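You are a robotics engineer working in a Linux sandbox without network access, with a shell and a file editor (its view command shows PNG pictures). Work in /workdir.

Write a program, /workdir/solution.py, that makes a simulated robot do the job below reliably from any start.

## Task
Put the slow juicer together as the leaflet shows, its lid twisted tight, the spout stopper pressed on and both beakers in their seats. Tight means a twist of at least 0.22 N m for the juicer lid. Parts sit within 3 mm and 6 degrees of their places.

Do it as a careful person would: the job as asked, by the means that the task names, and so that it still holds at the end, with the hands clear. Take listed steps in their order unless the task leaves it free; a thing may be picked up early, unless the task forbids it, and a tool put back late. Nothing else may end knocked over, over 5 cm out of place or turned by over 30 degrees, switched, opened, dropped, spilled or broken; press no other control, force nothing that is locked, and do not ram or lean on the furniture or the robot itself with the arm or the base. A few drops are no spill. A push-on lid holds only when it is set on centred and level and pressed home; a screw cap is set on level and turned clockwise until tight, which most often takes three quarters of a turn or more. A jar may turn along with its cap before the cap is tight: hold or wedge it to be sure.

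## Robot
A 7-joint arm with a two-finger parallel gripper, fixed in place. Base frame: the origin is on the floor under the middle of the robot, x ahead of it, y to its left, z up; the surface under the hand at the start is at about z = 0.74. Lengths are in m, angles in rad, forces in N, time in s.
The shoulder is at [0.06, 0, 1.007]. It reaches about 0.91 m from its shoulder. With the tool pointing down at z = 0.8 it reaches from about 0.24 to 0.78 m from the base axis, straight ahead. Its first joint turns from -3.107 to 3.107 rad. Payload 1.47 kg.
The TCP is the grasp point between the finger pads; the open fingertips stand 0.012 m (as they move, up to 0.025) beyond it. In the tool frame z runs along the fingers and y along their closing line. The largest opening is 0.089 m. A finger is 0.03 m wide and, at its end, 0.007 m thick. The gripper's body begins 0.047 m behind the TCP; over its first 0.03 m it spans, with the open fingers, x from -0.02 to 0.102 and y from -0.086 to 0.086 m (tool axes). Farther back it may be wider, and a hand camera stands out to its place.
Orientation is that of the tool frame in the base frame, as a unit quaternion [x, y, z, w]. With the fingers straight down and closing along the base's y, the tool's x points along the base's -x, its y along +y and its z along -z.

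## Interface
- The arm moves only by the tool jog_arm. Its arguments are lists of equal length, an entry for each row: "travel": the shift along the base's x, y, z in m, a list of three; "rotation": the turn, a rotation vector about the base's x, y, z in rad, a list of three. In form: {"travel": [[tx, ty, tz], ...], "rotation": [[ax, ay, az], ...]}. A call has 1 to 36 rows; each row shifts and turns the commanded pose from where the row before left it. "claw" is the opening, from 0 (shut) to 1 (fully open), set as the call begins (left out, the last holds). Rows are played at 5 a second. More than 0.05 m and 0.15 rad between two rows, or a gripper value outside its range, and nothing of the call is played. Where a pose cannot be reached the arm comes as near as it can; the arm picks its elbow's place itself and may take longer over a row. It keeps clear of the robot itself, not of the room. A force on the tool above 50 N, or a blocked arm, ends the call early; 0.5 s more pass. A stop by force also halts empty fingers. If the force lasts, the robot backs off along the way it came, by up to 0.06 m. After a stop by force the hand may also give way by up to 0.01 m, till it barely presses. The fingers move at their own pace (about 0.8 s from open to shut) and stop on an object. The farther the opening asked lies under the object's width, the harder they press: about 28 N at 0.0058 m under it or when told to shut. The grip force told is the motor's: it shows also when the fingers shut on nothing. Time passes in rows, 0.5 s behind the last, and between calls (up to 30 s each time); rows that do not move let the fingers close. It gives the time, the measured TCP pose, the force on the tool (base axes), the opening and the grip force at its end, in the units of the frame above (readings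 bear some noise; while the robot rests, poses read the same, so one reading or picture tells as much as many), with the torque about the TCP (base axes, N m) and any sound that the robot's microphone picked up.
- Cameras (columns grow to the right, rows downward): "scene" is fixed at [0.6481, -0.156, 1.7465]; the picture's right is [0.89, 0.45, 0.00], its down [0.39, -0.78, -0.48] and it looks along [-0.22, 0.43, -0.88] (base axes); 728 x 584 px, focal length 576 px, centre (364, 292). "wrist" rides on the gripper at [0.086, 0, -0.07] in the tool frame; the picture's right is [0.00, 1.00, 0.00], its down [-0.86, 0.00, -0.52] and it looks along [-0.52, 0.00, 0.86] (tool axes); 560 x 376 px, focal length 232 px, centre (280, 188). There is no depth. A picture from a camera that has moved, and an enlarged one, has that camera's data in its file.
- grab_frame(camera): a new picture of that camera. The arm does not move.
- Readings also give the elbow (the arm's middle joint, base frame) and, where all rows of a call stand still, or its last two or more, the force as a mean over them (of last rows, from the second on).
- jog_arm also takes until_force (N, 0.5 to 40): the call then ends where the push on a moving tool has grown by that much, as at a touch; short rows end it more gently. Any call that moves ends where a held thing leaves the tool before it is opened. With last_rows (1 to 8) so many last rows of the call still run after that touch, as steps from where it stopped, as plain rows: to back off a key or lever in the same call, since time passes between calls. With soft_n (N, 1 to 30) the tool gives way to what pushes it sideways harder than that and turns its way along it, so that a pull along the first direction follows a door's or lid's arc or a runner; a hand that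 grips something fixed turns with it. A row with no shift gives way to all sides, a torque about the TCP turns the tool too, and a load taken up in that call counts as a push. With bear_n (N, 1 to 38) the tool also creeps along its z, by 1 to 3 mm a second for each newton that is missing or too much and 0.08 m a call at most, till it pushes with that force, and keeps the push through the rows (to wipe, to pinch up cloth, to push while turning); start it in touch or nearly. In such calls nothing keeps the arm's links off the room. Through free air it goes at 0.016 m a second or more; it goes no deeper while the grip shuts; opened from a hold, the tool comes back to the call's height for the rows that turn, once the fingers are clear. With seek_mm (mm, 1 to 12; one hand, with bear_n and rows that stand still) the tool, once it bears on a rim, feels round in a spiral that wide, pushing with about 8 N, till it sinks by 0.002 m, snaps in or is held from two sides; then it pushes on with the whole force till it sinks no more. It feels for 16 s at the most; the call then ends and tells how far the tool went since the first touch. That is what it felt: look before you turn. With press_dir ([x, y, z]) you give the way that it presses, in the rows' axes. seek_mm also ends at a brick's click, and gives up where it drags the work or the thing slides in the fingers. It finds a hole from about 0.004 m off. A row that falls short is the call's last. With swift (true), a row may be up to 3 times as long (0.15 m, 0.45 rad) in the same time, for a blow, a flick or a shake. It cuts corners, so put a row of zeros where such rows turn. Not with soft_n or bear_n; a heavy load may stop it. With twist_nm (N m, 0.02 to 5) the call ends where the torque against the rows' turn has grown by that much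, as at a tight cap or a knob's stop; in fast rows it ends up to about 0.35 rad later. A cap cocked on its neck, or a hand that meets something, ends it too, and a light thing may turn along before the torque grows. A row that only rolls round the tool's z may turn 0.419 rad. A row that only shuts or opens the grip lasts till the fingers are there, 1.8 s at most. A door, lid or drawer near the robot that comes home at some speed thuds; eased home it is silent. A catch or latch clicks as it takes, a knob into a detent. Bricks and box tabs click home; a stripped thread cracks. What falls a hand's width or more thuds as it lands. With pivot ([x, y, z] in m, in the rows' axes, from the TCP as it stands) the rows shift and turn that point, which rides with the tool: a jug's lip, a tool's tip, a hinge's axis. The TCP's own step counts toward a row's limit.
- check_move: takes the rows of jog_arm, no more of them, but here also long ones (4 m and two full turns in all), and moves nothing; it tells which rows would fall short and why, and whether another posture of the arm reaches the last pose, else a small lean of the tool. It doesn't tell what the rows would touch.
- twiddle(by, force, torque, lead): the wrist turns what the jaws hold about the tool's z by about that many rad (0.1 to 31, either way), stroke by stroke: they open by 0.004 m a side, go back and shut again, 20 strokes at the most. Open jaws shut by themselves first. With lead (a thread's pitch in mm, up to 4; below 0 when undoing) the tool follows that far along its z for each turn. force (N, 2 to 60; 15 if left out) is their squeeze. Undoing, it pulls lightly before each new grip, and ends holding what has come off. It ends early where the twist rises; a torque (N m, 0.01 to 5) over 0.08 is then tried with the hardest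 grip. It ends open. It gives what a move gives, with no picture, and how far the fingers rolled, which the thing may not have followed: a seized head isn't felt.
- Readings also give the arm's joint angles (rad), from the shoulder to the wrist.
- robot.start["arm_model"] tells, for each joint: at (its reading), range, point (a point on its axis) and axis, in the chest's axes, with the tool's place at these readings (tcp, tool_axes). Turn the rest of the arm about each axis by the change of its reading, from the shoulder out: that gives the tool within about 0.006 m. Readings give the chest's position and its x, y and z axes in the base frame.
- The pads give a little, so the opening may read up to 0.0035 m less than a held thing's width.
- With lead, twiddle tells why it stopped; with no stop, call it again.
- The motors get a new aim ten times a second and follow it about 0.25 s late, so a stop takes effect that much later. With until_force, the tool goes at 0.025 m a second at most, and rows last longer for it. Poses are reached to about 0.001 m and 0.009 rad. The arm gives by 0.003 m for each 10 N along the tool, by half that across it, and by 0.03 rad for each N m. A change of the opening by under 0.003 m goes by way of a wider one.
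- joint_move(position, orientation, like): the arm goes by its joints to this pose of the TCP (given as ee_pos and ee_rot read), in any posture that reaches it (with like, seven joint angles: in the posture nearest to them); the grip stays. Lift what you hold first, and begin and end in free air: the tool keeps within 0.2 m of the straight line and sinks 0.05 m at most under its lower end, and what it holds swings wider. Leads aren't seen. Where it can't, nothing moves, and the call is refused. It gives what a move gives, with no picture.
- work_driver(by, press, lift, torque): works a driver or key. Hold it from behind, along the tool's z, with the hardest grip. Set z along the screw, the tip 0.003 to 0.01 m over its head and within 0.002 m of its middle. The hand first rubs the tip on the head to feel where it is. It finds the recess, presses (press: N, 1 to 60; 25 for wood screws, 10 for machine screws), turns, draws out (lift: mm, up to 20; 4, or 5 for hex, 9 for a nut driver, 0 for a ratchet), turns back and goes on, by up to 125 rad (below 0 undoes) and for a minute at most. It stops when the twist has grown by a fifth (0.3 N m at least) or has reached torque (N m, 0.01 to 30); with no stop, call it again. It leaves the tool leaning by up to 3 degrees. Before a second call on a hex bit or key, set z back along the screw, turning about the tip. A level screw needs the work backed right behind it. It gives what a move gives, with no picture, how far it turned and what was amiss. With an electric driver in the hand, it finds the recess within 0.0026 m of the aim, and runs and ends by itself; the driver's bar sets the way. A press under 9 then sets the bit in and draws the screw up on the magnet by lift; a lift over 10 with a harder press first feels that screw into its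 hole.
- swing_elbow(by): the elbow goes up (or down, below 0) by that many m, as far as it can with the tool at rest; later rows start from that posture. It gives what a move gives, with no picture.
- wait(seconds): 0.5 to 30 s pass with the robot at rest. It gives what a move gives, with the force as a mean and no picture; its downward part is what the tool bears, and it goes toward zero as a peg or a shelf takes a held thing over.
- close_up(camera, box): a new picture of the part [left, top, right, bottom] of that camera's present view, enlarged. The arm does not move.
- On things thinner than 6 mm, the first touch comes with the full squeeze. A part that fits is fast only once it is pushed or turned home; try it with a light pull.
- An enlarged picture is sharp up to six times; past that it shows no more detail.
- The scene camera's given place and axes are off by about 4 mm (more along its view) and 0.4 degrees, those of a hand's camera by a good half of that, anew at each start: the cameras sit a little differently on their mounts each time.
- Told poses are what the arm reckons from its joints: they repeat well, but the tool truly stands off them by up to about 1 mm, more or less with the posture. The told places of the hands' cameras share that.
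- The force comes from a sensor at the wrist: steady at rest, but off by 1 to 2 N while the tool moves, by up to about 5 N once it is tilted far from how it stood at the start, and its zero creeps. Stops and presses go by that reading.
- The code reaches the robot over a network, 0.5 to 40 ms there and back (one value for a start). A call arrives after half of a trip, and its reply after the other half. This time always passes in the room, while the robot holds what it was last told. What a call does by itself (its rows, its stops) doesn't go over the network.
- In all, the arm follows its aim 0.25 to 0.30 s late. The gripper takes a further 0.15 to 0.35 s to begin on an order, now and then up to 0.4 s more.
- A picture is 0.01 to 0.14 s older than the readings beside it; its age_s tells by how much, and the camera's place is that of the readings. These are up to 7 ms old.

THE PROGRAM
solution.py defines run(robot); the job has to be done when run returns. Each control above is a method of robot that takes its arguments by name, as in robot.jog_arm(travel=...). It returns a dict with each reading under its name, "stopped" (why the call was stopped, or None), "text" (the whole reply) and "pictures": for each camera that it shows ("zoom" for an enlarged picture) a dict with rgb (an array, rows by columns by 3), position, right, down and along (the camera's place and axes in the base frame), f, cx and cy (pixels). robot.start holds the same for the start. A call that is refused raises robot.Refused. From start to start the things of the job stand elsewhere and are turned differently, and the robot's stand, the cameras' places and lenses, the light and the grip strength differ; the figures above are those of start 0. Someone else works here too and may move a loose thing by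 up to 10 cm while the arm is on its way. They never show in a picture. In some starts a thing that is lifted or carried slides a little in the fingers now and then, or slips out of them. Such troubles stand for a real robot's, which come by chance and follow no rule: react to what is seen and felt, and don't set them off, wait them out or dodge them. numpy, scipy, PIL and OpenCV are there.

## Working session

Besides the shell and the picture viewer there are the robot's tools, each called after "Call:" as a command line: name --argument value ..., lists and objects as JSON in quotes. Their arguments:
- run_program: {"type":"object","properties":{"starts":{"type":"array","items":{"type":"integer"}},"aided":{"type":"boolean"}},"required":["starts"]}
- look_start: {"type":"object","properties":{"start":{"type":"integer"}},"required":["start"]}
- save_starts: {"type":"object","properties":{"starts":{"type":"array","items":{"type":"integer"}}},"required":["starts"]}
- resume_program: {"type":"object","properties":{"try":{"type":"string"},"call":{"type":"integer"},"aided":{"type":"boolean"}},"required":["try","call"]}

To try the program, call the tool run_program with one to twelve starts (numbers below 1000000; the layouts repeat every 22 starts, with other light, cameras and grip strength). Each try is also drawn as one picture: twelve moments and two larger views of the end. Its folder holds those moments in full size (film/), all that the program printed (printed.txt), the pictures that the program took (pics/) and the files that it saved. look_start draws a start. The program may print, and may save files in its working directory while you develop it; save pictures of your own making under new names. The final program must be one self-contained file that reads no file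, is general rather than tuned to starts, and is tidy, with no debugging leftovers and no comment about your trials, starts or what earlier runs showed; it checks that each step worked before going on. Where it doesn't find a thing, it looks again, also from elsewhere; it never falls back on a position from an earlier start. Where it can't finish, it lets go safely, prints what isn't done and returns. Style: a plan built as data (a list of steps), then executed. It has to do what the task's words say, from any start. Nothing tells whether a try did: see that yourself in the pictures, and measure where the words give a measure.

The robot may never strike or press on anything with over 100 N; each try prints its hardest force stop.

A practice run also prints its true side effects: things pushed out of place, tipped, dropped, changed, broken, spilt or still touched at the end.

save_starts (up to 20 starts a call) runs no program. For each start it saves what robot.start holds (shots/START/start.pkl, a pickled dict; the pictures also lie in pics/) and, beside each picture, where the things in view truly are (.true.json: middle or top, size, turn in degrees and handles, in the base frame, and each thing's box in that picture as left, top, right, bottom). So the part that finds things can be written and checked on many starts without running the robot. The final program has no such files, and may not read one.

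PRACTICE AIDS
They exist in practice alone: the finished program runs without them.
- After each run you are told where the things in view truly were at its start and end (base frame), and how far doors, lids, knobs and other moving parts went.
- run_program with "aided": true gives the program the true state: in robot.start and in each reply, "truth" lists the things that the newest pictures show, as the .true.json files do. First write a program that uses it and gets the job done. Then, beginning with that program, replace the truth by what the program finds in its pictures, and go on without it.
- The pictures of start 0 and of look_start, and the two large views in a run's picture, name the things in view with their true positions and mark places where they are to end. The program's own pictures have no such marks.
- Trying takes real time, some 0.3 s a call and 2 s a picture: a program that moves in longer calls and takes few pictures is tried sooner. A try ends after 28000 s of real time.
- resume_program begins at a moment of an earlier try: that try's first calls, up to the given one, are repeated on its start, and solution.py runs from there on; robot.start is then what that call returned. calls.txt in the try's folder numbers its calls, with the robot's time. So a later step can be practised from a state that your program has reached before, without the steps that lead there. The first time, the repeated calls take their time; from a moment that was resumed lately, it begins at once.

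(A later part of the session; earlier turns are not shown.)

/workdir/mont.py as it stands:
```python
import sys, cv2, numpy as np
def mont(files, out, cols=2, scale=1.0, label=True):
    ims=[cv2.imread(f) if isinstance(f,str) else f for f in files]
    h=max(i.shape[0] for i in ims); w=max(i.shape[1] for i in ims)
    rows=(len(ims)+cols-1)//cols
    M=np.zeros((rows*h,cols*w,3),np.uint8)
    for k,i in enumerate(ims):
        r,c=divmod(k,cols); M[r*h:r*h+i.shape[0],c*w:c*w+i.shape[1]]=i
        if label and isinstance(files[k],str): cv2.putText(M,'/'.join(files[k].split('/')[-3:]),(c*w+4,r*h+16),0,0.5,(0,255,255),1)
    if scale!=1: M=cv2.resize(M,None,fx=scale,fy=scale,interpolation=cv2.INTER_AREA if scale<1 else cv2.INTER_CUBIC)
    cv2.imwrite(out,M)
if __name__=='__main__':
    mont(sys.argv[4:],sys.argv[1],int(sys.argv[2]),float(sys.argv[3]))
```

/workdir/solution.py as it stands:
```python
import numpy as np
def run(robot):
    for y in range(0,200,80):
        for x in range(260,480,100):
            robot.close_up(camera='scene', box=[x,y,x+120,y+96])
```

View /workdir/tmp/leaf.png

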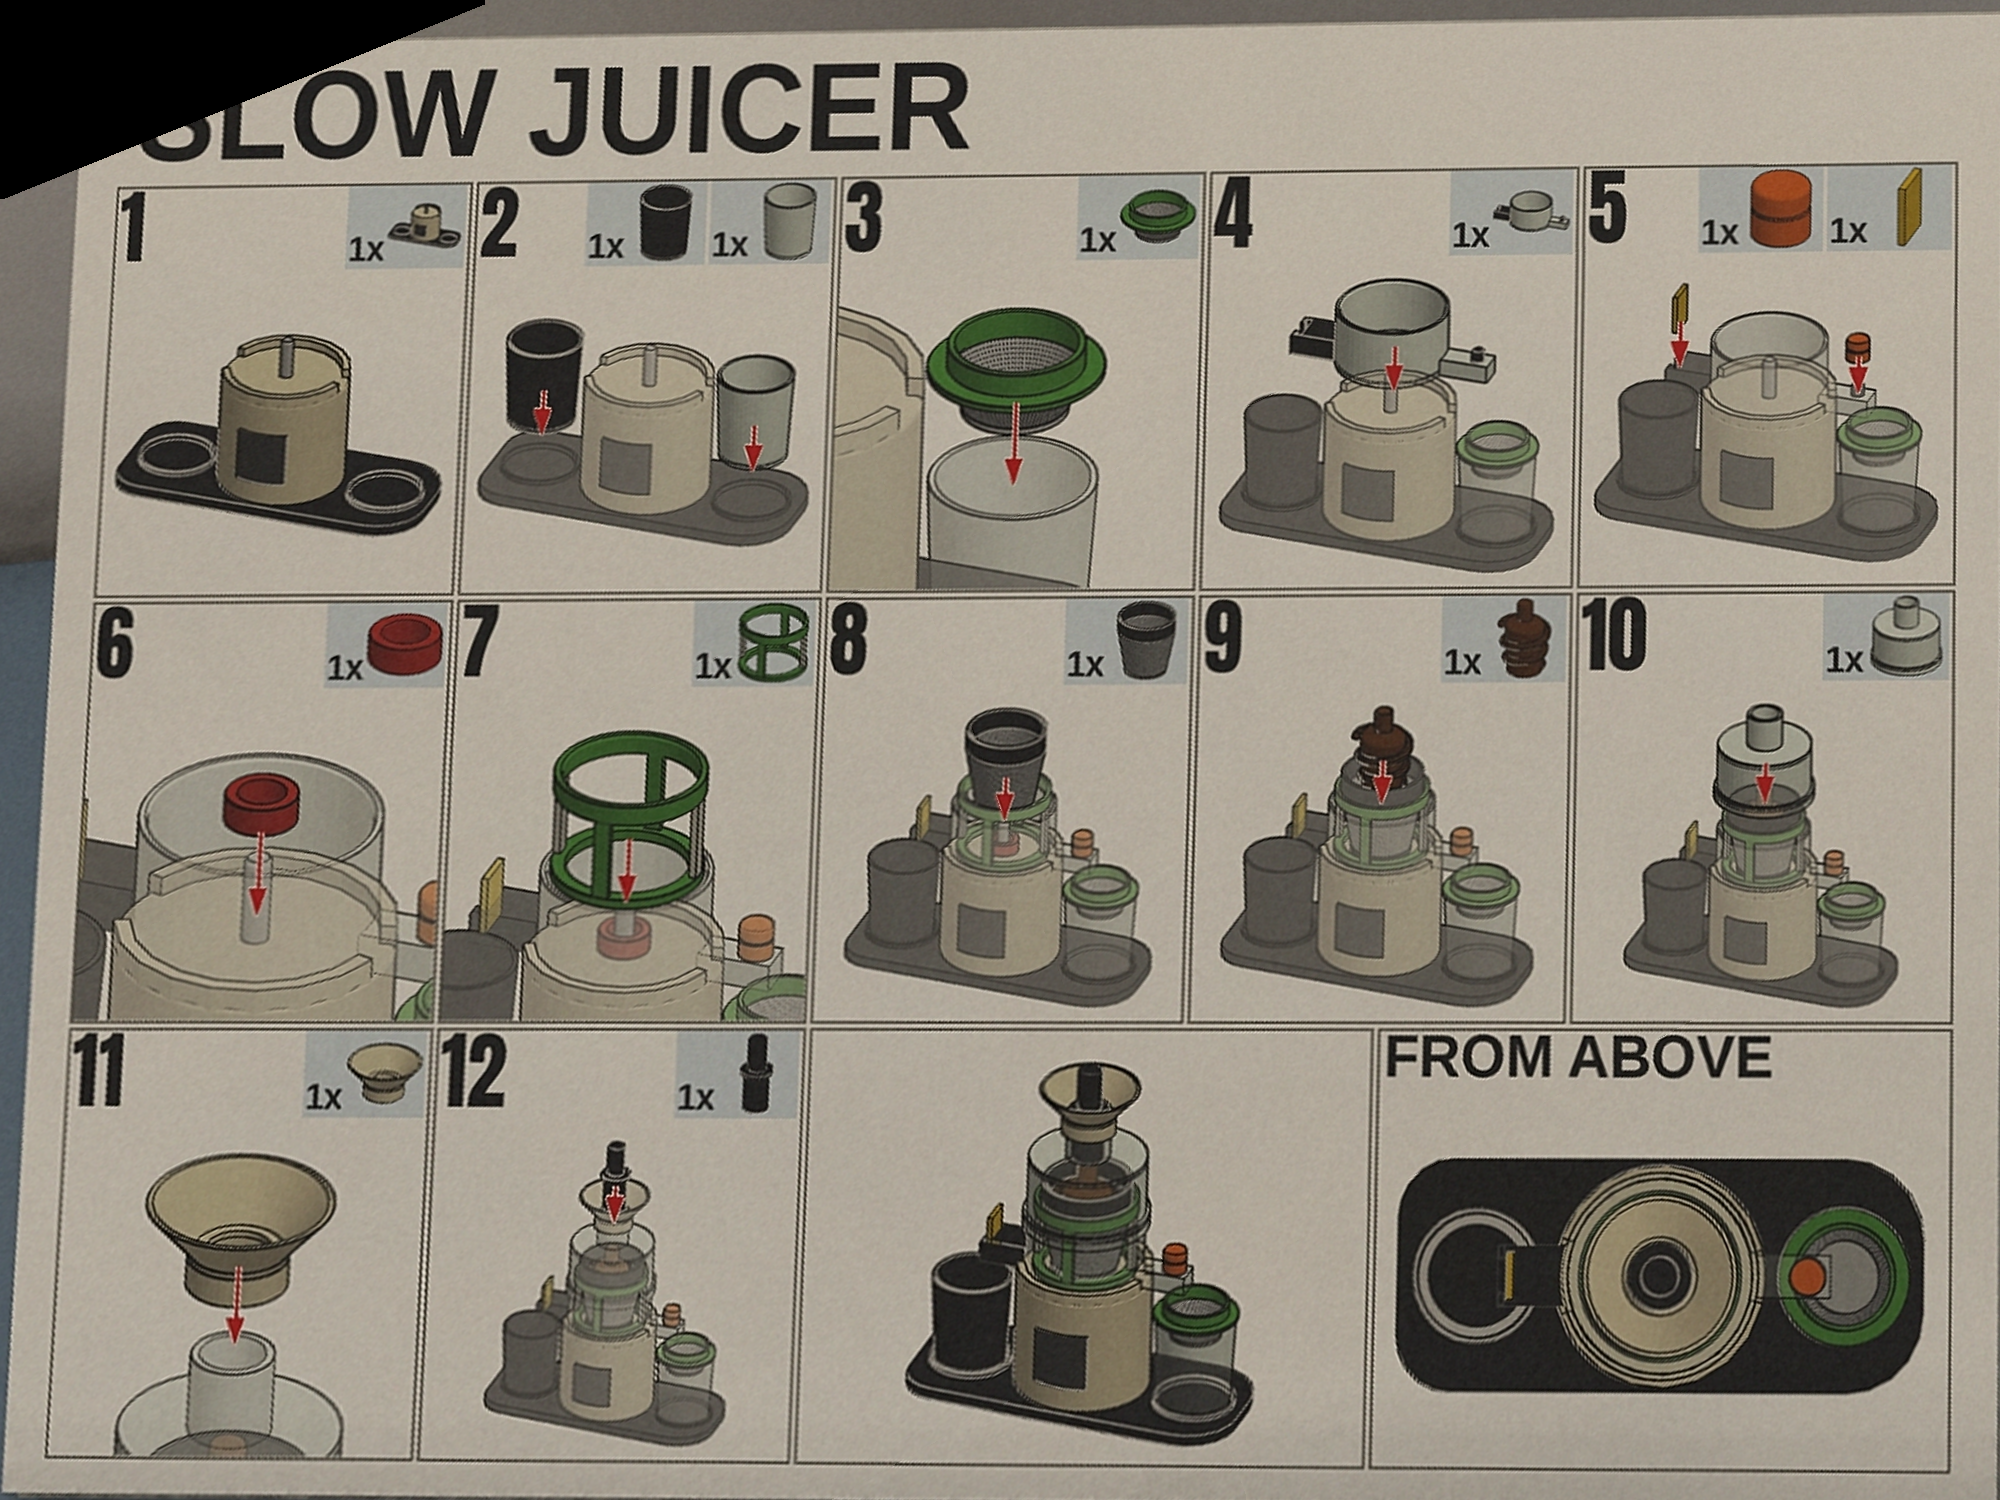

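```bash
cd /workdir
python3 - <<'EOF'
import json,pickle,numpy as np,cv2
from scipy.spatial.transform import Rotation as R
np.set_printoptions(precision=4,suppress=True,linewidth=200)
P={}
for s in range(20):
    d=pickle.load(open(f'/workdir/shots/{s}/start.pkl','rb'))
    Rt=R.from_quat(d['ee_rot']).as_matrix(); w=d['pictures']['wrist']
    print(s,Rt.T@(w['position']-d['ee_pos']),Rt.T@w['right'],Rt.T@w['along'],d['finger_gap'],d['joint angles'])
    t=json.load(open(f'/workdir/shots/{s}/pics/000_scene.true.json'))['things']
    t+=json.load(open(f'/workdir/shots/{s}/pics/000_wrist.true.json'))['things']
    for k,v in {x['name']:x for x in t}.items(): P.setdefault(k,[]).append(v['centre'][:2]+[v['yaw']])
for k,v in P.items():
    v=np.array(v); r=np.hypot(v[:,0]-0.06,v[:,1]); print(k,v.min(0),v.max(0),r.min().round(3),r.max().round(3))
print(np.array(P['juicer bowl'])[:,2]);print(np.array(P['pulp gate'])[:,2])
EOF
python3 mont.py tmp/a.png 3 1.1 shots/{1,2,3,4,5,6,7,8,9}/pics/000_wrist.png
```

```text
0 [ 0.0868  0.0006 -0.0689] [-0.0004  1.     -0.0022] [-0.5176  0.0017  0.8556] 0.0887 [1.339, -0.211, 0.01, 1.981, 0.002, 1.37, -1.792]
1 [ 0.0853  0.0006 -0.069 ] [-0.0004  1.      0.0001] [-0.5176 -0.0003  0.8556] 0.0888 [1.267, -0.33, 0.003, 2.192, 0.002, 1.279, -1.873]
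2 [ 0.086   0.0008 -0.0694] [ 0.0022  1.     -0.0005] [-0.5169  0.0015  0.856 ] 0.0887 [0.846, 0.047, 0.003, 1.658, -0.002, 1.433, -2.292]
3 [ 0.0849  0.0002 -0.0693] [ 0.001   1.     -0.0019] [-0.5178  0.002   0.8554] 0.0888 [1.187, -0.686, -0.665, 2.229, -0.403, 1.492, -2.466]
4 [ 0.0858 -0.0006 -0.0693] [-0.0002  1.      0.0001] [-0.5172 -0.0001  0.8558] 0.0888 [0.592, 0.016, 0.044, 1.798, -0.002, 1.328, -2.505]
5 [ 0.0851 -0.0003 -0.0691] [-0.0021  1.      0.0006] [-0.5181 -0.0016  0.8553] 0.0888 [1.03, 0.068, 0.005, 1.73, 0.0, 1.344, -2.107]
6 [ 0.0855 -0.0009 -0.0697] [0.0004 1.     0.0003] [-0.5171 -0.0001  0.8559] 0.0888 [1.347, 0.08, 0.003, 1.71, 0.0, 1.351, -1.791]
7 [ 0.0861 -0.0005 -0.0691] [ 0.0013  1.     -0.0009] [-0.5177  0.0014  0.8556] 0.0888 [1.03, -0.183, 0.01, 1.861, 0.002, 1.464, -2.101]
8 [ 0.0851  0.0005 -0.0696] [0.0016 1.     0.0009] [-0.5184  0.0001  0.8551] 0.0889 [1.26, -0.126, 0.01, 1.787, 0.002, 1.48, -1.871]
9 [ 0.0858 -0.0001 -0.0697] [-0.0017  1.     -0.0023] [-0.518   0.001   0.8554] 0.0887 [1.215, 0.058, 0.005, 1.662, 0.0, 1.422, -1.922]
10 [ 0.0861  0.0004 -0.0688] [-0.0011  1.     -0.0005] [-0.5162 -0.0001  0.8565] 0.0888 [1.169, -0.592, -0.565, 2.327, -0.312, 1.344, -2.382]
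11 [ 0.0849  0.     -0.0689] [0.0011 1.     0.0011] [-0.5164 -0.0003  0.8563] 0.0887 [-1.546, -0.93, 0.965, 2.154, 0.721, 1.623, 2.353]
12 [ 0.0856  0.0008 -0.069 ] [-0.0002  1.     -0.0011] [-0.5165  0.0007  0.8563] 0.0888 [1.421, -0.904, -0.819, 2.222, -0.613, 1.623, -2.34]
13 [ 0.0861 -0.0007 -0.0691] [ 0.0004  1.     -0.0017] [-0.5186  0.0016  0.8551] 0.0888 [1.258, -0.131, 0.01, 1.749, 0.002, 1.525, -1.873]
14 [ 0.0858 -0.0006 -0.0691] [ 0.0005  1.     -0.0013] [-0.5167  0.0015  0.8562] 0.0888 [1.014, -0.239, 0.0, 2.051, 0.0, 1.328, -2.128]
15 [ 0.0864 -0.0002 -0.0692] [-0.0001  1.     -0.0004] [-0.5157  0.0004  0.8567] 0.0888 [1.311, -0.789, -0.932, 2.009, -0.609, 1.655, -2.648]
16 [ 0.0863 -0.0001 -0.0689] [0.0014 1.     0.0008] [-0.5162  0.      0.8565] 0.0889 [1.407, -0.813, -0.934, 2.182, -0.623, 1.529, -2.454]
17 [ 0.085   0.0006 -0.0691] [ 0.0006  1.     -0.0015] [-0.5167  0.0016  0.8561] 0.0887 [0.927, -0.241, -0.323, 2.105, -0.079, 1.267, -2.503]
18 [ 0.0862 -0.0007 -0.069 ] [-0.0021  1.      0.0006] [-0.5175 -0.0017  0.8557] 0.0888 [0.859, -0.236, -0.237, 1.983, -0.056, 1.388, -2.505]
19 [ 0.0864  0.0003 -0.0693] [-0.002   1.      0.0004] [-0.5191 -0.0014  0.8547] 0.0888 [1.414, -0.75, -0.724, 1.983, -0.475, 1.751, -2.396]
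juicer base [  0.319   0.333 -57.   ] [  0.541   0.539 150.   ] 0.532 0.682
juice beaker [  -0.043    0.498 -162.   ] [  0.268   0.801 170.   ] 0.507 0.803
pulp beaker [   0.494   -0.056 -167.   ] [  0.799   0.183 148.   ] 0.456 0.742
juice sieve [   0.049    0.141 -154.   ] [  0.427   0.515 179.   ] 0.366 0.545
juicer bowl [   0.136    0.596 -137.   ] [  0.395   0.815 134.   ] 0.646 0.826
pulp gate [  0.222   0.125 -73.   ] [ 0.479  0.41  -8.   ] 0.347 0.514
sealing ring [   0.284    0.05  -168.   ] [  0.747   0.364 171.   ] 0.333 0.718
wiper cage [   0.56     0.139 -163.   ] [  0.828   0.433 150.   ] 0.577 0.819
strainer basket [   0.457   -0.123 -178.   ] [  0.801   0.332 131.   ] 0.435 0.778
juicer auger [   0.35    -0.073 -146.   ] [  0.838   0.301 171.   ] 0.351 0.81
feed hopper [  -0.093    0.367 -150.   ] [  0.211   0.777 127.   ] 0.397 0.778
food pusher [   0.405    0.049 -171.   ] [  0.798   0.307 168.   ] 0.379 0.744
spout stopper [   0.139    0.15  -172.   ] [  0.684   0.56  170.   ] 0.336 0.715
juicer lid [   0.077    0.365 -144.   ] [  0.328   0.615 144.   ] 0.403 0.667
small drying stand [  0.222   0.157 -73.   ] [ 0.479  0.41  -8.   ] 0.347 0.514
slow juicer leaflet [  0.673   0.545 -52.   ] [  0.675   0.571 -40.   ] 0.821 0.839
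[  44.  -51.  105.  -32.   53.  -97.  121.   60.   48.  -57.  -28.  -60.  134.  -41.  -37.  -65.  -86. -137.   -2.  -41.]
[-12. -49.  -8. -29. -44. -53. -47. -27. -30. -35. -53. -57. -42. -20. -59. -61. -73. -65. -14. -36.]
```

View /workdir/tmp/a.png

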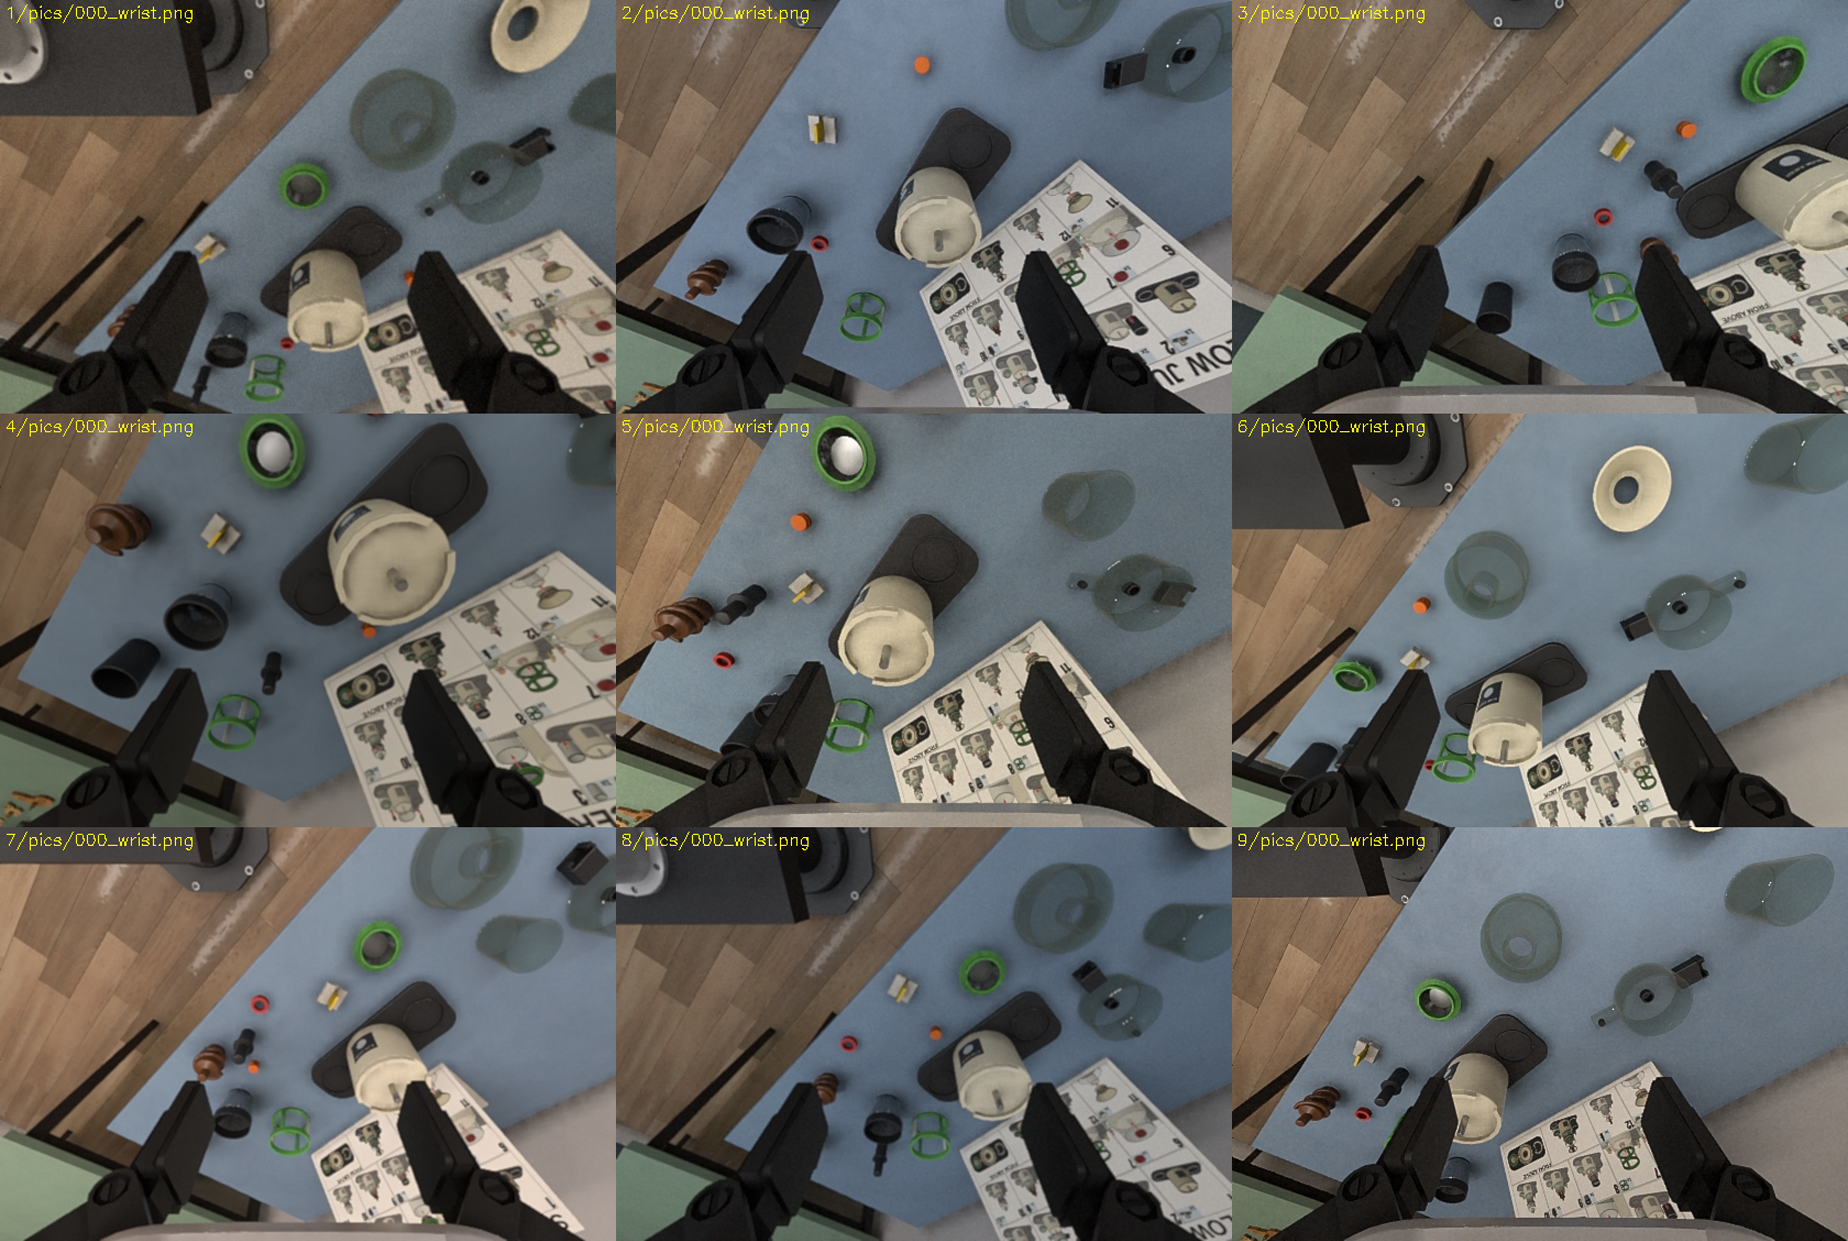

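```bash
cd /workdir; mkdir -p dev; cat > dev/x0.py <<'EOF'
import numpy as np, pickle, time
from scipy.spatial.transform import Rotation as Rot
np.set_printoptions(precision=4,suppress=True,linewidth=200)
def rz(a): return Rot.from_rotvec([0,0,a]).as_matrix()
def ry(a): return Rot.from_rotvec([0,a,0]).as_matrix()
DOWN=np.diag([1.,-1,-1])
def tool(az,tilt=0): return rz(az)@ry(-tilt)@DOWN
class X:
    def __init__(s,robot): s.r=robot; s.last=robot.start; s.log=[]
    @property
    def p(s): return np.array(s.last['ee_pos'])
    @property
    def R(s): return Rot.from_quat(s.last['ee_rot']).as_matrix()
    def show(s,tag=''):
        l=s.last; print(tag,l['t'],l['ee_pos'],l['ee_rot'],l['wrist_force'],l['moment'],l['finger_gap'],l['finger_force'],l['joint angles'],l['stopped'],list(l.get('pictures',{})))
    def go(s,p,R=None,step=0.04,rstep=0.12,**k):
        R=s.R if R is None else R
        d=np.array(p)-s.p; w=Rot.from_matrix(R@s.R.T).as_rotvec()
        n=int(max(np.linalg.norm(d)/step,np.linalg.norm(w)/rstep))+1
        for i in range(0,n,36):
            m=min(36,n-i)
            s.last=s.r.jog_arm(travel=[(d/n).tolist()]*m,rotation=[(w/n).tolist()]*m,**k)
        return s.last
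    def jm(s,p,R,like=None):
        a=np.arctan2(p[1],p[0]-0.06); az=np.arctan2(R[1,0],R[0,0])
        like=like or [a,0,0,1.7,0,1.4,(a-az+np.pi)%(2*np.pi)-np.pi]
        s.last=s.r.joint_move(position=list(map(float,p)),orientation=Rot.from_matrix(R).as_quat().tolist(),like=list(map(float,like)))
        return s.last
    def zoom(s,P,rad,tag,cam=None):
        c=cam or s.r.grab_frame(camera='wrist')['pictures']['wrist']
        v=np.array(P)-c['position']; z=v@c['along']; u=c['cx']+c['f']*(v@c['right'])/z; w=c['cy']+c['f']*(v@c['down'])/z
        h=max(c['f']*rad/z,32); ww=h*560/376
        box=[max(0,u-ww),max(0,w-h),min(560,u+ww),min(376,w+h)]
        r=s.r.close_up(camera='wrist',box=[int(b) for b in box])
        s.log.append(dict(tag=tag,pic=r['pictures']['zoom'],full=c,ee_pos=s.last['ee_pos'],ee_rot=s.last['ee_rot'],q=s.last['joint angles']))
        return r
EOF
cat dev/x0.py > solution.py; cat >> solution.py <<'EOF'
def run(robot):
    x=X(robot); T={t['name']:t for t in robot.start['truth']}
    t0=time.time()
    x.go(x.p+[0,0,0.02]); x.show(); print(x.last['text'], x.last.keys(), time.time()-t0)
    print(robot.check_move(travel=[[0.5,0.2,-0.1]],rotation=[[0,0,0]]))
    b=np.array(T['juicer base']['centre']); a=np.arctan2(b[1],b[0]-0.06)
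    for daz,dz,back in [(0,0.22,0.0),(1.5,0.22,0.03),(-1.5,0.22,0.03),(2.9,0.22,0.06),(-2.9,0.30,0.10),(0,0.3,-0.06)]:
        R=tool(a+daz); p=b+[0,0,dz]+R[:,0]*back
        try: x.jm(p,R)
        except robot.Refused as e: print('ref',e); continue
        x.show('base'); print(time.time()-t0)
        r=x.zoom(b,0.11,'base'); print(r['text'],time.time()-t0)
        c=x.log[-1]['full']; print(x.R.T@(c['position']-x.p), x.R.T@c['right'],x.R.T@c['along'])
    for n,t in T.items():
        if n in('juicer base','small drying stand','slow juicer leaflet'): continue
        b=np.array(t['centre']); a=np.arctan2(b[1],b[0]-0.06); rr=np.hypot(b[1],b[0]-0.06)
        for daz,z,back in [(0,0.93,-0.05),(2.9,0.93,0.03),(2.5,0.93,0.12),(-2.0,0.93,0.05)]:
            R=tool(a+daz); p=np.r_[b[:2],z]+R[:,0]*back
            if np.hypot(*(p[:2]+R[:2,0]*0.05-T['juicer base']['centre'][:2]))<0.13: p[2]=0.96
            q=p[:2]-[0.06,0]; 
            if np.linalg.norm(q)>0.68: p[:2]=[0.06,0]+q/np.linalg.norm(q)*0.68
            try:
                x.jm(p+[0,0,0.04],R); x.go(p,R)
            except robot.Refused as e: print('ref',e); continue
            x.show(n)
            try: x.zoom(b,max(t['size'])*0.7,n)
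            except Exception as e: print(e)
            c=x.log[-1]['full']; print('   ',x.R.T@(c['position']-x.p), x.R.T@c['right'],x.R.T@c['along'])
            x.go(p+[0,0,0.04],R)
    pickle.dump(x.log,open('views.pkl','wb')); print(time.time()-t0)
EOF
```

```text
(no output)
```

Call:
run_program --starts '[1]' --aided true

```text
start 1: the program ran to its end; ended at 317 s after 280 calls; force stops 0; side effects: none; picture: runs/004_start1/film.png
truly, at the start (base frame, m): juicer base middle [0.444, 0.395, 0.815], turned -40.0 degrees; juice beaker middle [0.143, 0.738, 0.78], turned -142.0 degrees; pulp beaker middle [0.518, 0.111, 0.78], turned -141.0 degrees; juice sieve middle [0.26, 0.358, 0.755], turned 179.0 degrees; juicer bowl middle [0.25, 0.617, 0.767], turned -51.0 degrees; pulp gate middle [0.382, 0.194, 0.762], turned -49.0 degrees; sealing ring middle [0.678, 0.315, 0.746], turned -88.0 degrees; wiper cage middle [0.783, 0.26, 0.773], turned -138.0 degrees; strainer basket middle [0.6, 0.203, 0.781], turned -117.0 degrees; juicer auger middle [0.562, 0.002, 0.782], turned 90.0 degrees; feed hopper middle [0.063, 0.597, 0.76], turned -150.0 degrees; food pusher middle [0.798, 0.097, 0.783], turned 17.0 degrees; spout stopper middle [0.457, 0.56, 0.75], turned 101.0 degrees; juicer lid middle [0.164, 0.477, 0.79], turned -144.0 degrees; small drying stand middle [0.382, 0.194, 0.746], turned -49.0 degrees
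truly, at the end (base frame, m): juicer base middle [0.502, 0.414, 0.815], turned -41.0 degrees; pulp beaker middle [0.518, 0.111, 0.78], turned -141.0 degrees; juice sieve middle [0.26, 0.358, 0.755], turned 179.0 degrees; juicer bowl middle [0.25, 0.617, 0.767], turned -51.0 degrees; pulp gate middle [0.382, 0.194, 0.762], turned -49.0 degrees; sealing ring middle [0.678, 0.315, 0.746], turned -88.0 degrees; wiper cage middle [0.783, 0.26, 0.773], turned -138.0 degrees; strainer basket middle [0.6, 0.203, 0.781], turned -117.0 degrees; juicer auger middle [0.562, 0.002, 0.782], turned 90.0 degrees; feed hopper middle [0.063, 0.597, 0.76], turned -150.0 degrees; food pusher middle [0.798, 0.097, 0.783], turned 17.0 degrees; spout stopper middle [0.457, 0.56, 0.75], turned 101.0 degrees; juicer lid middle [0.164, 0.477, 0.79], turned -144.0 degrees; small drying stand middle [0.382, 0.194, 0.746], turned -49.0 degrees; slow juicer leaflet middle [0.552, 0.685, 0.873], turned -52.0 degrees
, 0.038, 1.175, -0.028, 1.283, -2.377] None []
    [ 0.0856  0.0006 -0.0692] [-0.0019  1.     -0.0008] [-0.5156 -0.0003  0.8568]
food pusher 272.0 [0.7379, 0.0454, 0.9304] [-0.594, 0.804, 0.001, 0.001] [-0.1, 0.1, -0.3] [0.0, -0.02, -0.01] 0.0888 0.0 [0.101, 0.834, -0.07, 0.927, 0.054, 1.381, 1.913] None []
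    [ 0.0847 -0.0004 -0.0693] [-0.0013  0.9999  0.0007] [-0.5166 -0.0013  0.8562]
spout stopper 276.7 [0.4293, 0.5187, 0.9305] [0.889, 0.459, 0.002, -0.002] [-0.2, 0.0, 0.1] [0.01, -0.02, -0.01] 0.0888 0.0 [0.944, 0.609, 0.012, 1.3, -0.007, 1.227, 0.002] None []
    [ 0.0862 -0.0001 -0.0692] [-0.0015  1.     -0.0004] [-0.5171 -0.0003  0.8559]
spout stopper 282.5 [0.4349, 0.5404, 0.9596] [-0.348, 0.938, 0.001, -0.001] [-0.3, -0.1, -0.1] [0.01, -0.05, -0.01] 0.0888 0.1 [0.618, 0.792, 0.637, 1.035, -0.438, 1.436, -2.691] None []
    [ 0.0851  0.0001 -0.0692] [-0.0011  1.0001 -0.0021] [-0.5167  0.0012  0.8562]
spout stopper 285.9 [0.343, 0.5233, 0.9298] [-0.155, 0.988, -0.002, -0.001] [0.2, 0.0, -0.4] [0.0, 0.02, -0.01] 0.0888 0.1 [1.037, 0.454, 0.049, 1.541, -0.026, 1.15, -2.361] None []
    [ 0.085   0.0002 -0.0694] [-0.0017  1.     -0.0003] [-0.5182 -0.0006  0.8553]
spout stopper 293.4 [0.482, 0.5164, 0.9607] [0.866, -0.499, 0.0, 0.002] [0.1, 0.2, 0.0] [-0.03, 0.01, 0.0] 0.0888 0.0 [0.881, 0.77, 0.007, 0.948, -0.005, 1.428, 1.934] None []
    [ 0.0855 -0.0006 -0.0692] [-0.0017  1.      0.0001] [-0.5178 -0.0009  0.8555]
juicer lid 299.7 [0.1534, 0.428, 0.9299] [0.779, 0.627, 0.002, 0.002] [0.0, 0.0, -0.3] [0.01, 0.0, 0.0] 0.0888 0.0 [1.269, -0.061, 0.087, 2.222, 0.0, 0.981, 0.0] None []
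    [ 0.0862  0.0001 -0.069 ] [-0.0006  1.      0.0012] [-0.518  -0.0013  0.8554]
juicer lid 305.5 [0.1513, 0.4501, 0.9303] [-0.528, 0.849, -0.004, 0.0] [-0.1, 0.2, -0.2] [-0.03, -0.02, 0.0] 0.0888 0.0 [1.279, 0.009, 0.094, 2.138, -0.007, 0.998, -2.878] None []
    [ 0.0852 -0.0003 -0.0689] [-0.0011  1.     -0.0009] [-0.517   0.0003  0.8559]
juicer lid 308.8 [0.0734, 0.3982, 0.9298] [-0.35, 0.937, -0.001, 0.0] [-0.2, -0.3, -1.3] [0.05, -0.03, 0.0] 0.0888 0.0 [1.841, -0.199, -0.293, 2.356, -0.068, 0.981, -2.265] None []
    [ 0.085  -0.0001 -0.0691] [-0.0009  1.     -0.0011] [-0.5157  0.0003  0.8567]
juicer lid 316.2 [0.2032, 0.4471, 0.9307] [0.949, -0.316, 0.001, 0.001] [0.0, 0.3, -0.4] [-0.04, 0.0, -0.01] 0.0888 0.0 [1.286, 0.038, -0.026, 2.105, -0.002, 1.0, 1.902] None []
    [ 0.0859 -0.0005 -0.0691] [ 0.0002  1.     -0.0003] [-0.5178  0.0003  0.8555]
459.5807363986969
```

```bash
cd /workdir; ls runs/004*; cut -c1-260 runs/004*/printed.txt | head -60; tail -1 runs/004*/printed.txt
```

```text
calls.txt
film
film.png
pics
printed.txt
solution.py
views.pkl
 0.8 [0.1725, 0.3636, 1.0504] [0.0, 1.0, 0.0, 0.0] [0.0, -0.1, 0.2] [0.01, 0.01, 0.0] 0.0888 0.1 [1.265, -0.335, 0.005, 2.14, 0.002, 1.337, -1.874] None []
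t: 0.8
ee_pos: [0.1725, 0.3636, 1.0504]
ee_rot: [0.0, 1.0, 0.0, 0.0]
wrist_force: [0.0, -0.1, 0.2]
moment: [0.01, 0.01, 0.0]
finger_gap: 0.0888
finger_force: 0.1
joint angles: [1.265, -0.335, 0.005, 2.14, 0.002, 1.337, -1.874]
elbow: [0.0459, -0.045, 1.3009]
joints allow a turn about the tool's z of: [5.236, -1.222]
chest position: [0.0, 0.0001, 1.007]
chest axes: [[1.0, 0.0, 0.0], [0.0, 1.0, 0.0], [0.0, 0.0, 1.0]] dict_keys(['stopped', 'text', 't', 'ee_pos', 'ee_rot', 'wrist_force', 'moment', 'finger_gap', 'finger_force', 'joint angles', 'elbow', "joints allow a turn about the tool's z of", 'chest position'
{'stopped': None, 'text': 'would fall short: row 1 (row 1: the arm is stretched; short by 0.161 m and 0.0 rad; no clear posture reaches the last pose from here)', 'would fall short': 'row 1 (row 1: the arm is stretched; short by 0.161 m and 0.0 rad; no clear p
base 3.7 [0.444, 0.3955, 1.0352] [0.922, 0.387, -0.002, 0.0] [0.0, 0.2, 0.3] [-0.02, 0.0, 0.0] 0.0888 0.1 [0.824, 0.257, -0.03, 1.524, 0.009, 1.367, -0.002] None []
7.031728744506836
2.15 times; it has an f, cx and cy of its own 9.300498247146606
[ 0.0862 -0.     -0.0694] [0.0004 1.     0.0001] [-0.5174  0.0002  0.8558]
base 6.1 [0.4244, 0.4177, 1.0347] [0.407, 0.913, -0.001, 0.002] [-0.3, -0.1, -0.3] [0.02, -0.05, 0.0] 0.0888 0.0 [0.784, 0.265, 0.084, 1.515, -0.024, 1.365, -1.433] None []
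12.570786237716675
2.26 times; it has an f, cx and cy of its own 15.466774702072144
[ 0.0857  0.0004 -0.0694] [-0.0013  1.     -0.0001] [-0.5152 -0.0005  0.8571]
base 10.2 [0.4673, 0.3761, 1.0347] [0.94, -0.341, -0.002, -0.001] [0.0, -0.1, 0.0] [0.0, -0.01, 0.01] 0.0888 0.0 [0.771, 0.265, -0.031, 1.513, 0.012, 1.365, 1.435] None []
21.649129390716553
2.26 times; it has an f, cx and cy of its own 24.030063152313232
[ 0.0854 -0.0007 -0.0692] [-0.0017  1.     -0.0013] [-0.5162  0.0002  0.8564]
base 15.8 [0.3928, 0.3634, 1.0352] [-0.274, 0.962, 0.001, 0.001] [-0.1, -0.1, -0.1] [0.02, -0.01, 0.0] 0.0888 0.1 [0.607, 0.045, 0.227, 1.792, -0.009, 1.302, -2.861] None []
32.05602407455444
2.37 times; it has an f, cx and cy of its own 34.76157999038696
[ 0.0849  0.     -0.0694] [-0.0022  1.     -0.0011] [-0.516  -0.0001  0.8566]
base 23.0 [0.3934, 0.3084, 1.1148] [-0.496, 0.869, -0.002, 0.0] [-0.3, 0.0, 0.2] [0.0, -0.05, 0.0] 0.0888 0.1 [0.721, -0.07, 0.026, 1.695, -0.002, 1.517, 2.852] None []
45.65853500366211
3.03 times; it has an f, cx and cy of its own 48.485766887664795
[ 0.0849 -0.     -0.0695] [-0.0017  1.     -0.0008] [-0.5172 -0.0001  0.8558]
base 27.0 [0.4023, 0.3519, 1.115] [0.921, 0.391, 0.001, 0.0] [-0.5, 0.1, 0.1] [-0.01, -0.07, 0.0] 0.0888 0.1 [0.71, 0.059, 0.093, 1.546, -0.005, 1.534, 0.002] None []
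54.448668003082275
2.42 times; it has an f, cx and cy of its own 56.426976442337036
[ 0.0863 -0.0003 -0.0691] [-0.0021  1.      0.0006] [-0.5181 -0.0015  0.8553]
juice beaker 30.3 [0.137, 0.6765, 0.9321] [0.744, 0.668, 0.001, -0.001] [-0.3, -0.2, 0.1] [0.03, -0.06, 0.01] 0.0888 0.1 [1.442, 0.84, 0.033, 0.911, -0.024, 1.389, 0.003] None []
    [ 0.086   0.0004 -0.0697] [-0.0006  1.      0.0003] [-0.5168 -0.0005  0.8561]
juice beaker 36.7 [0.129, 0.6759, 0.9293] [-0.571, 0.821, 0.002, -0.002] [-0.2, -0.2, -0.1] [0.04, -0.04, 0.01] 0.0888 0.0 [1.131, 0.939, 0.733, 0.908, -0.571, 1.459, -2.669] None []
    [ 0.0852 -0.0004 -0.0692] [ 0.0004  1.     -0.    ] [-0.5185  0.0002  0.8551]
juice beaker 40.4 [0.0608, 0.6507, 0.929] [-0.397, 0.918, -0.002, -0.001] [-0.2, 0.0, 0.0] [0.0, -0.02, 0.0] 0.0888 0.0 [1.524, 0.681, 0.07, 1.187, -0.045, 1.279, -2.367] None []
    [ 0.0852 -0.0005 -0.0695] [-0.0003  1.     -0.0022] [-0.5172  0.0018  0.8558]
juice beaker 48.1 [0.1779, 0.6694, 0.9304] [0.964, -0.266, 0.0, 0.0] [-0.1, 0.0, 0.4] [-0.01, -0.02, 0.0] 0.0888 0.0 [1.391, 0.838, 0.012, 0.918, -0.01, 1.386, 1.939] None []
    [ 0.0858 -0.0006 -0.0693] [-0.0017  1.      0.0002] [-0.5168 -0.001   0.8562]
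pulp beaker 52.8 [0.4684, 0.0998, 0.9301] [0.993, 0.119, -0.003, 0.003] [-0.1, 0.0, 0.1] [0.0, -0.02, 0.01] 0.0888 0.1 [0.251, -0.115, -0.009, 2.278, -0.007, 0.986, 0.007] None []
    [ 0.0862 -0.0006 -0.0693] [-0.0004  1.      0.0004] [-0.5166 -0.0006  0.8562]
pulp beaker 58.5 [0.4883, 0.1108, 0.9303] [0.003, 1.0, 0.0, -0.001] [-0.3, -0.1, -0.4] [0.03, -0.04, 0.0] 0.0888 0.1 [0.546, -0.049, -0.29, 2.204, -0.017, 0.986, -2.871] None []
    [ 0.0855  0.0005 -0.069 ] [-0.0003  1.      0.0002] [-0.5166 -0.0003  0.8563]
pulp beaker 62.1 [0.4078, 0.1584, 0.9301] [0.2, 0.98, -0.001, 0.001] [-0.3, 0.0, 0.1] [-0.01, -0.03, 0.0] 0.0888 0.1 [0.77, -0.264, -0.325, 2.412, -0.103, 0.981, -2.227] None []
    [ 0.0856  0.0005 -0.0691] [-0.0017  1.     -0.0006] [-0.5176 -0.0003  0.8556]
pulp beaker 69.2 [0.5079, 0.062, 0.9298] [-0.638, 0.77, 0.002, 0.001] [-0.3, -0.4, -0.2] [0.05, -0.04, 0.0] 0.0888 0.2 [0.218, -0.016, -0.082, 2.171, 0.003, 0.988, 1.892] None []
    [ 0.0853 -0.0001 -0.0691] [-0.001   0.9999 -0.0001] [-0.5161 -0.0004  0.8565]
juice sieve 74.1 [0.2359, 0.314, 0.9297] [0.863, 0.505, 0.0, 0.0] [0.1, 0.2, 0.1] [0.0, 0.01, 0.0] 0.0888 0.0 [1.058, -0.326, 0.002, 2.484, 0.0, 0.986, 0.0] None []
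    [ 0.0863 -0.0002 -0.0692] [-0.0009  1.     -0.0002] [-0.5176 -0.0003  0.8556]
juice sieve 80.0 [0.2392, 0.3361, 0.9295] [-0.4, 0.916, -0.001, 0.002] [-0.3, 0.0, 0.0] [0.0, -0.05, 0.0] 0.0888 0.2 [1.419, -0.267, -0.319, 2.417, -0.106, 0.979, -2.798] None []
    [ 0.0851 -0.0001 -0.0694] [-0.0002  0.9999  0.0005] [-0.5167 -0.0005  0.8562]
juice sieve 83.3 [0.1501, 0.3096, 0.9298] [-0.211, 0.977, 0.0, -0.002] [-0.6, 0.3, 0.1] [-0.03, -0.09, 0.0] 0.0888 0.2 [1.669, -0.499, -0.36, 2.592, -0.192, 1.031, -2.117] None []
    [ 0.0852 -0.     -0.0696] [-0.0016  1.0001 -0.001 ] [-0.5165  0.0001  0.8563]
459.5807363986969
```

```bash
cd /workdir; python3 - <<'EOF'
import pickle,cv2,numpy as np
from mont import mont
L=pickle.load(open('runs/004_start1/views.pkl','rb'))
print([(i,l['tag']) for i,l in enumerate(L)])
ims=[]
for i,l in enumerate(L):
    im=np.ascontiguousarray(l['pic']['rgb'][...,::-1]); cv2.putText(im,str(i),(5,20),0,0.6,(0,255,255),2); ims.append(im)
mont(ims[:6],'tmp/a.png',3,1.1)
mont(ims[6:22],'tmp/b.png',4,0.88)
mont(ims[22:38],'tmp/c.png',4,0.88)
mont(ims[38:],'tmp/d.png',4,0.88)
EOF
```

```text
[(0, 'base'), (1, 'base'), (2, 'base'), (3, 'base'), (4, 'base'), (5, 'base'), (6, 'juice beaker'), (7, 'juice beaker'), (8, 'juice beaker'), (9, 'juice beaker'), (10, 'pulp beaker'), (11, 'pulp beaker'), (12, 'pulp beaker'), (13, 'pulp beaker'), (14, 'juice sieve'), (15, 'juice sieve'), (16, 'juice sieve'), (17, 'juice sieve'), (18, 'juicer bowl'), (19, 'juicer bowl'), (20, 'juicer bowl'), (21, 'juicer bowl'), (22, 'pulp gate'), (23, 'pulp gate'), (24, 'pulp gate'), (25, 'pulp gate'), (26, 'sealing ring'), (27, 'sealing ring'), (28, 'sealing ring'), (29, 'sealing ring'), (30, 'wiper cage'), (31, 'wiper cage'), (32, 'wiper cage'), (33, 'wiper cage'), (34, 'strainer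 basket'), (35, 'strainer basket'), (36, 'strainer basket'), (37, 'strainer basket'), (38, 'juicer auger'), (39, 'juicer auger'), (40, 'juicer auger'), (41, 'juicer auger'), (42, 'feed hopper'), (43, 'feed hopper'), (44, 'feed hopper'), (45, 'feed hopper'), (46, 'food pusher'), (47, 'food pusher'), (48, 'food pusher'), (49, 'food pusher'), (50, 'spout stopper'), (51, 'spout stopper'), (52, 'spout stopper'), (53, 'spout stopper'), (54, 'juicer lid'), (55, 'juicer lid'), (56, 'juicer lid'), (57, 'juicer lid')]
```

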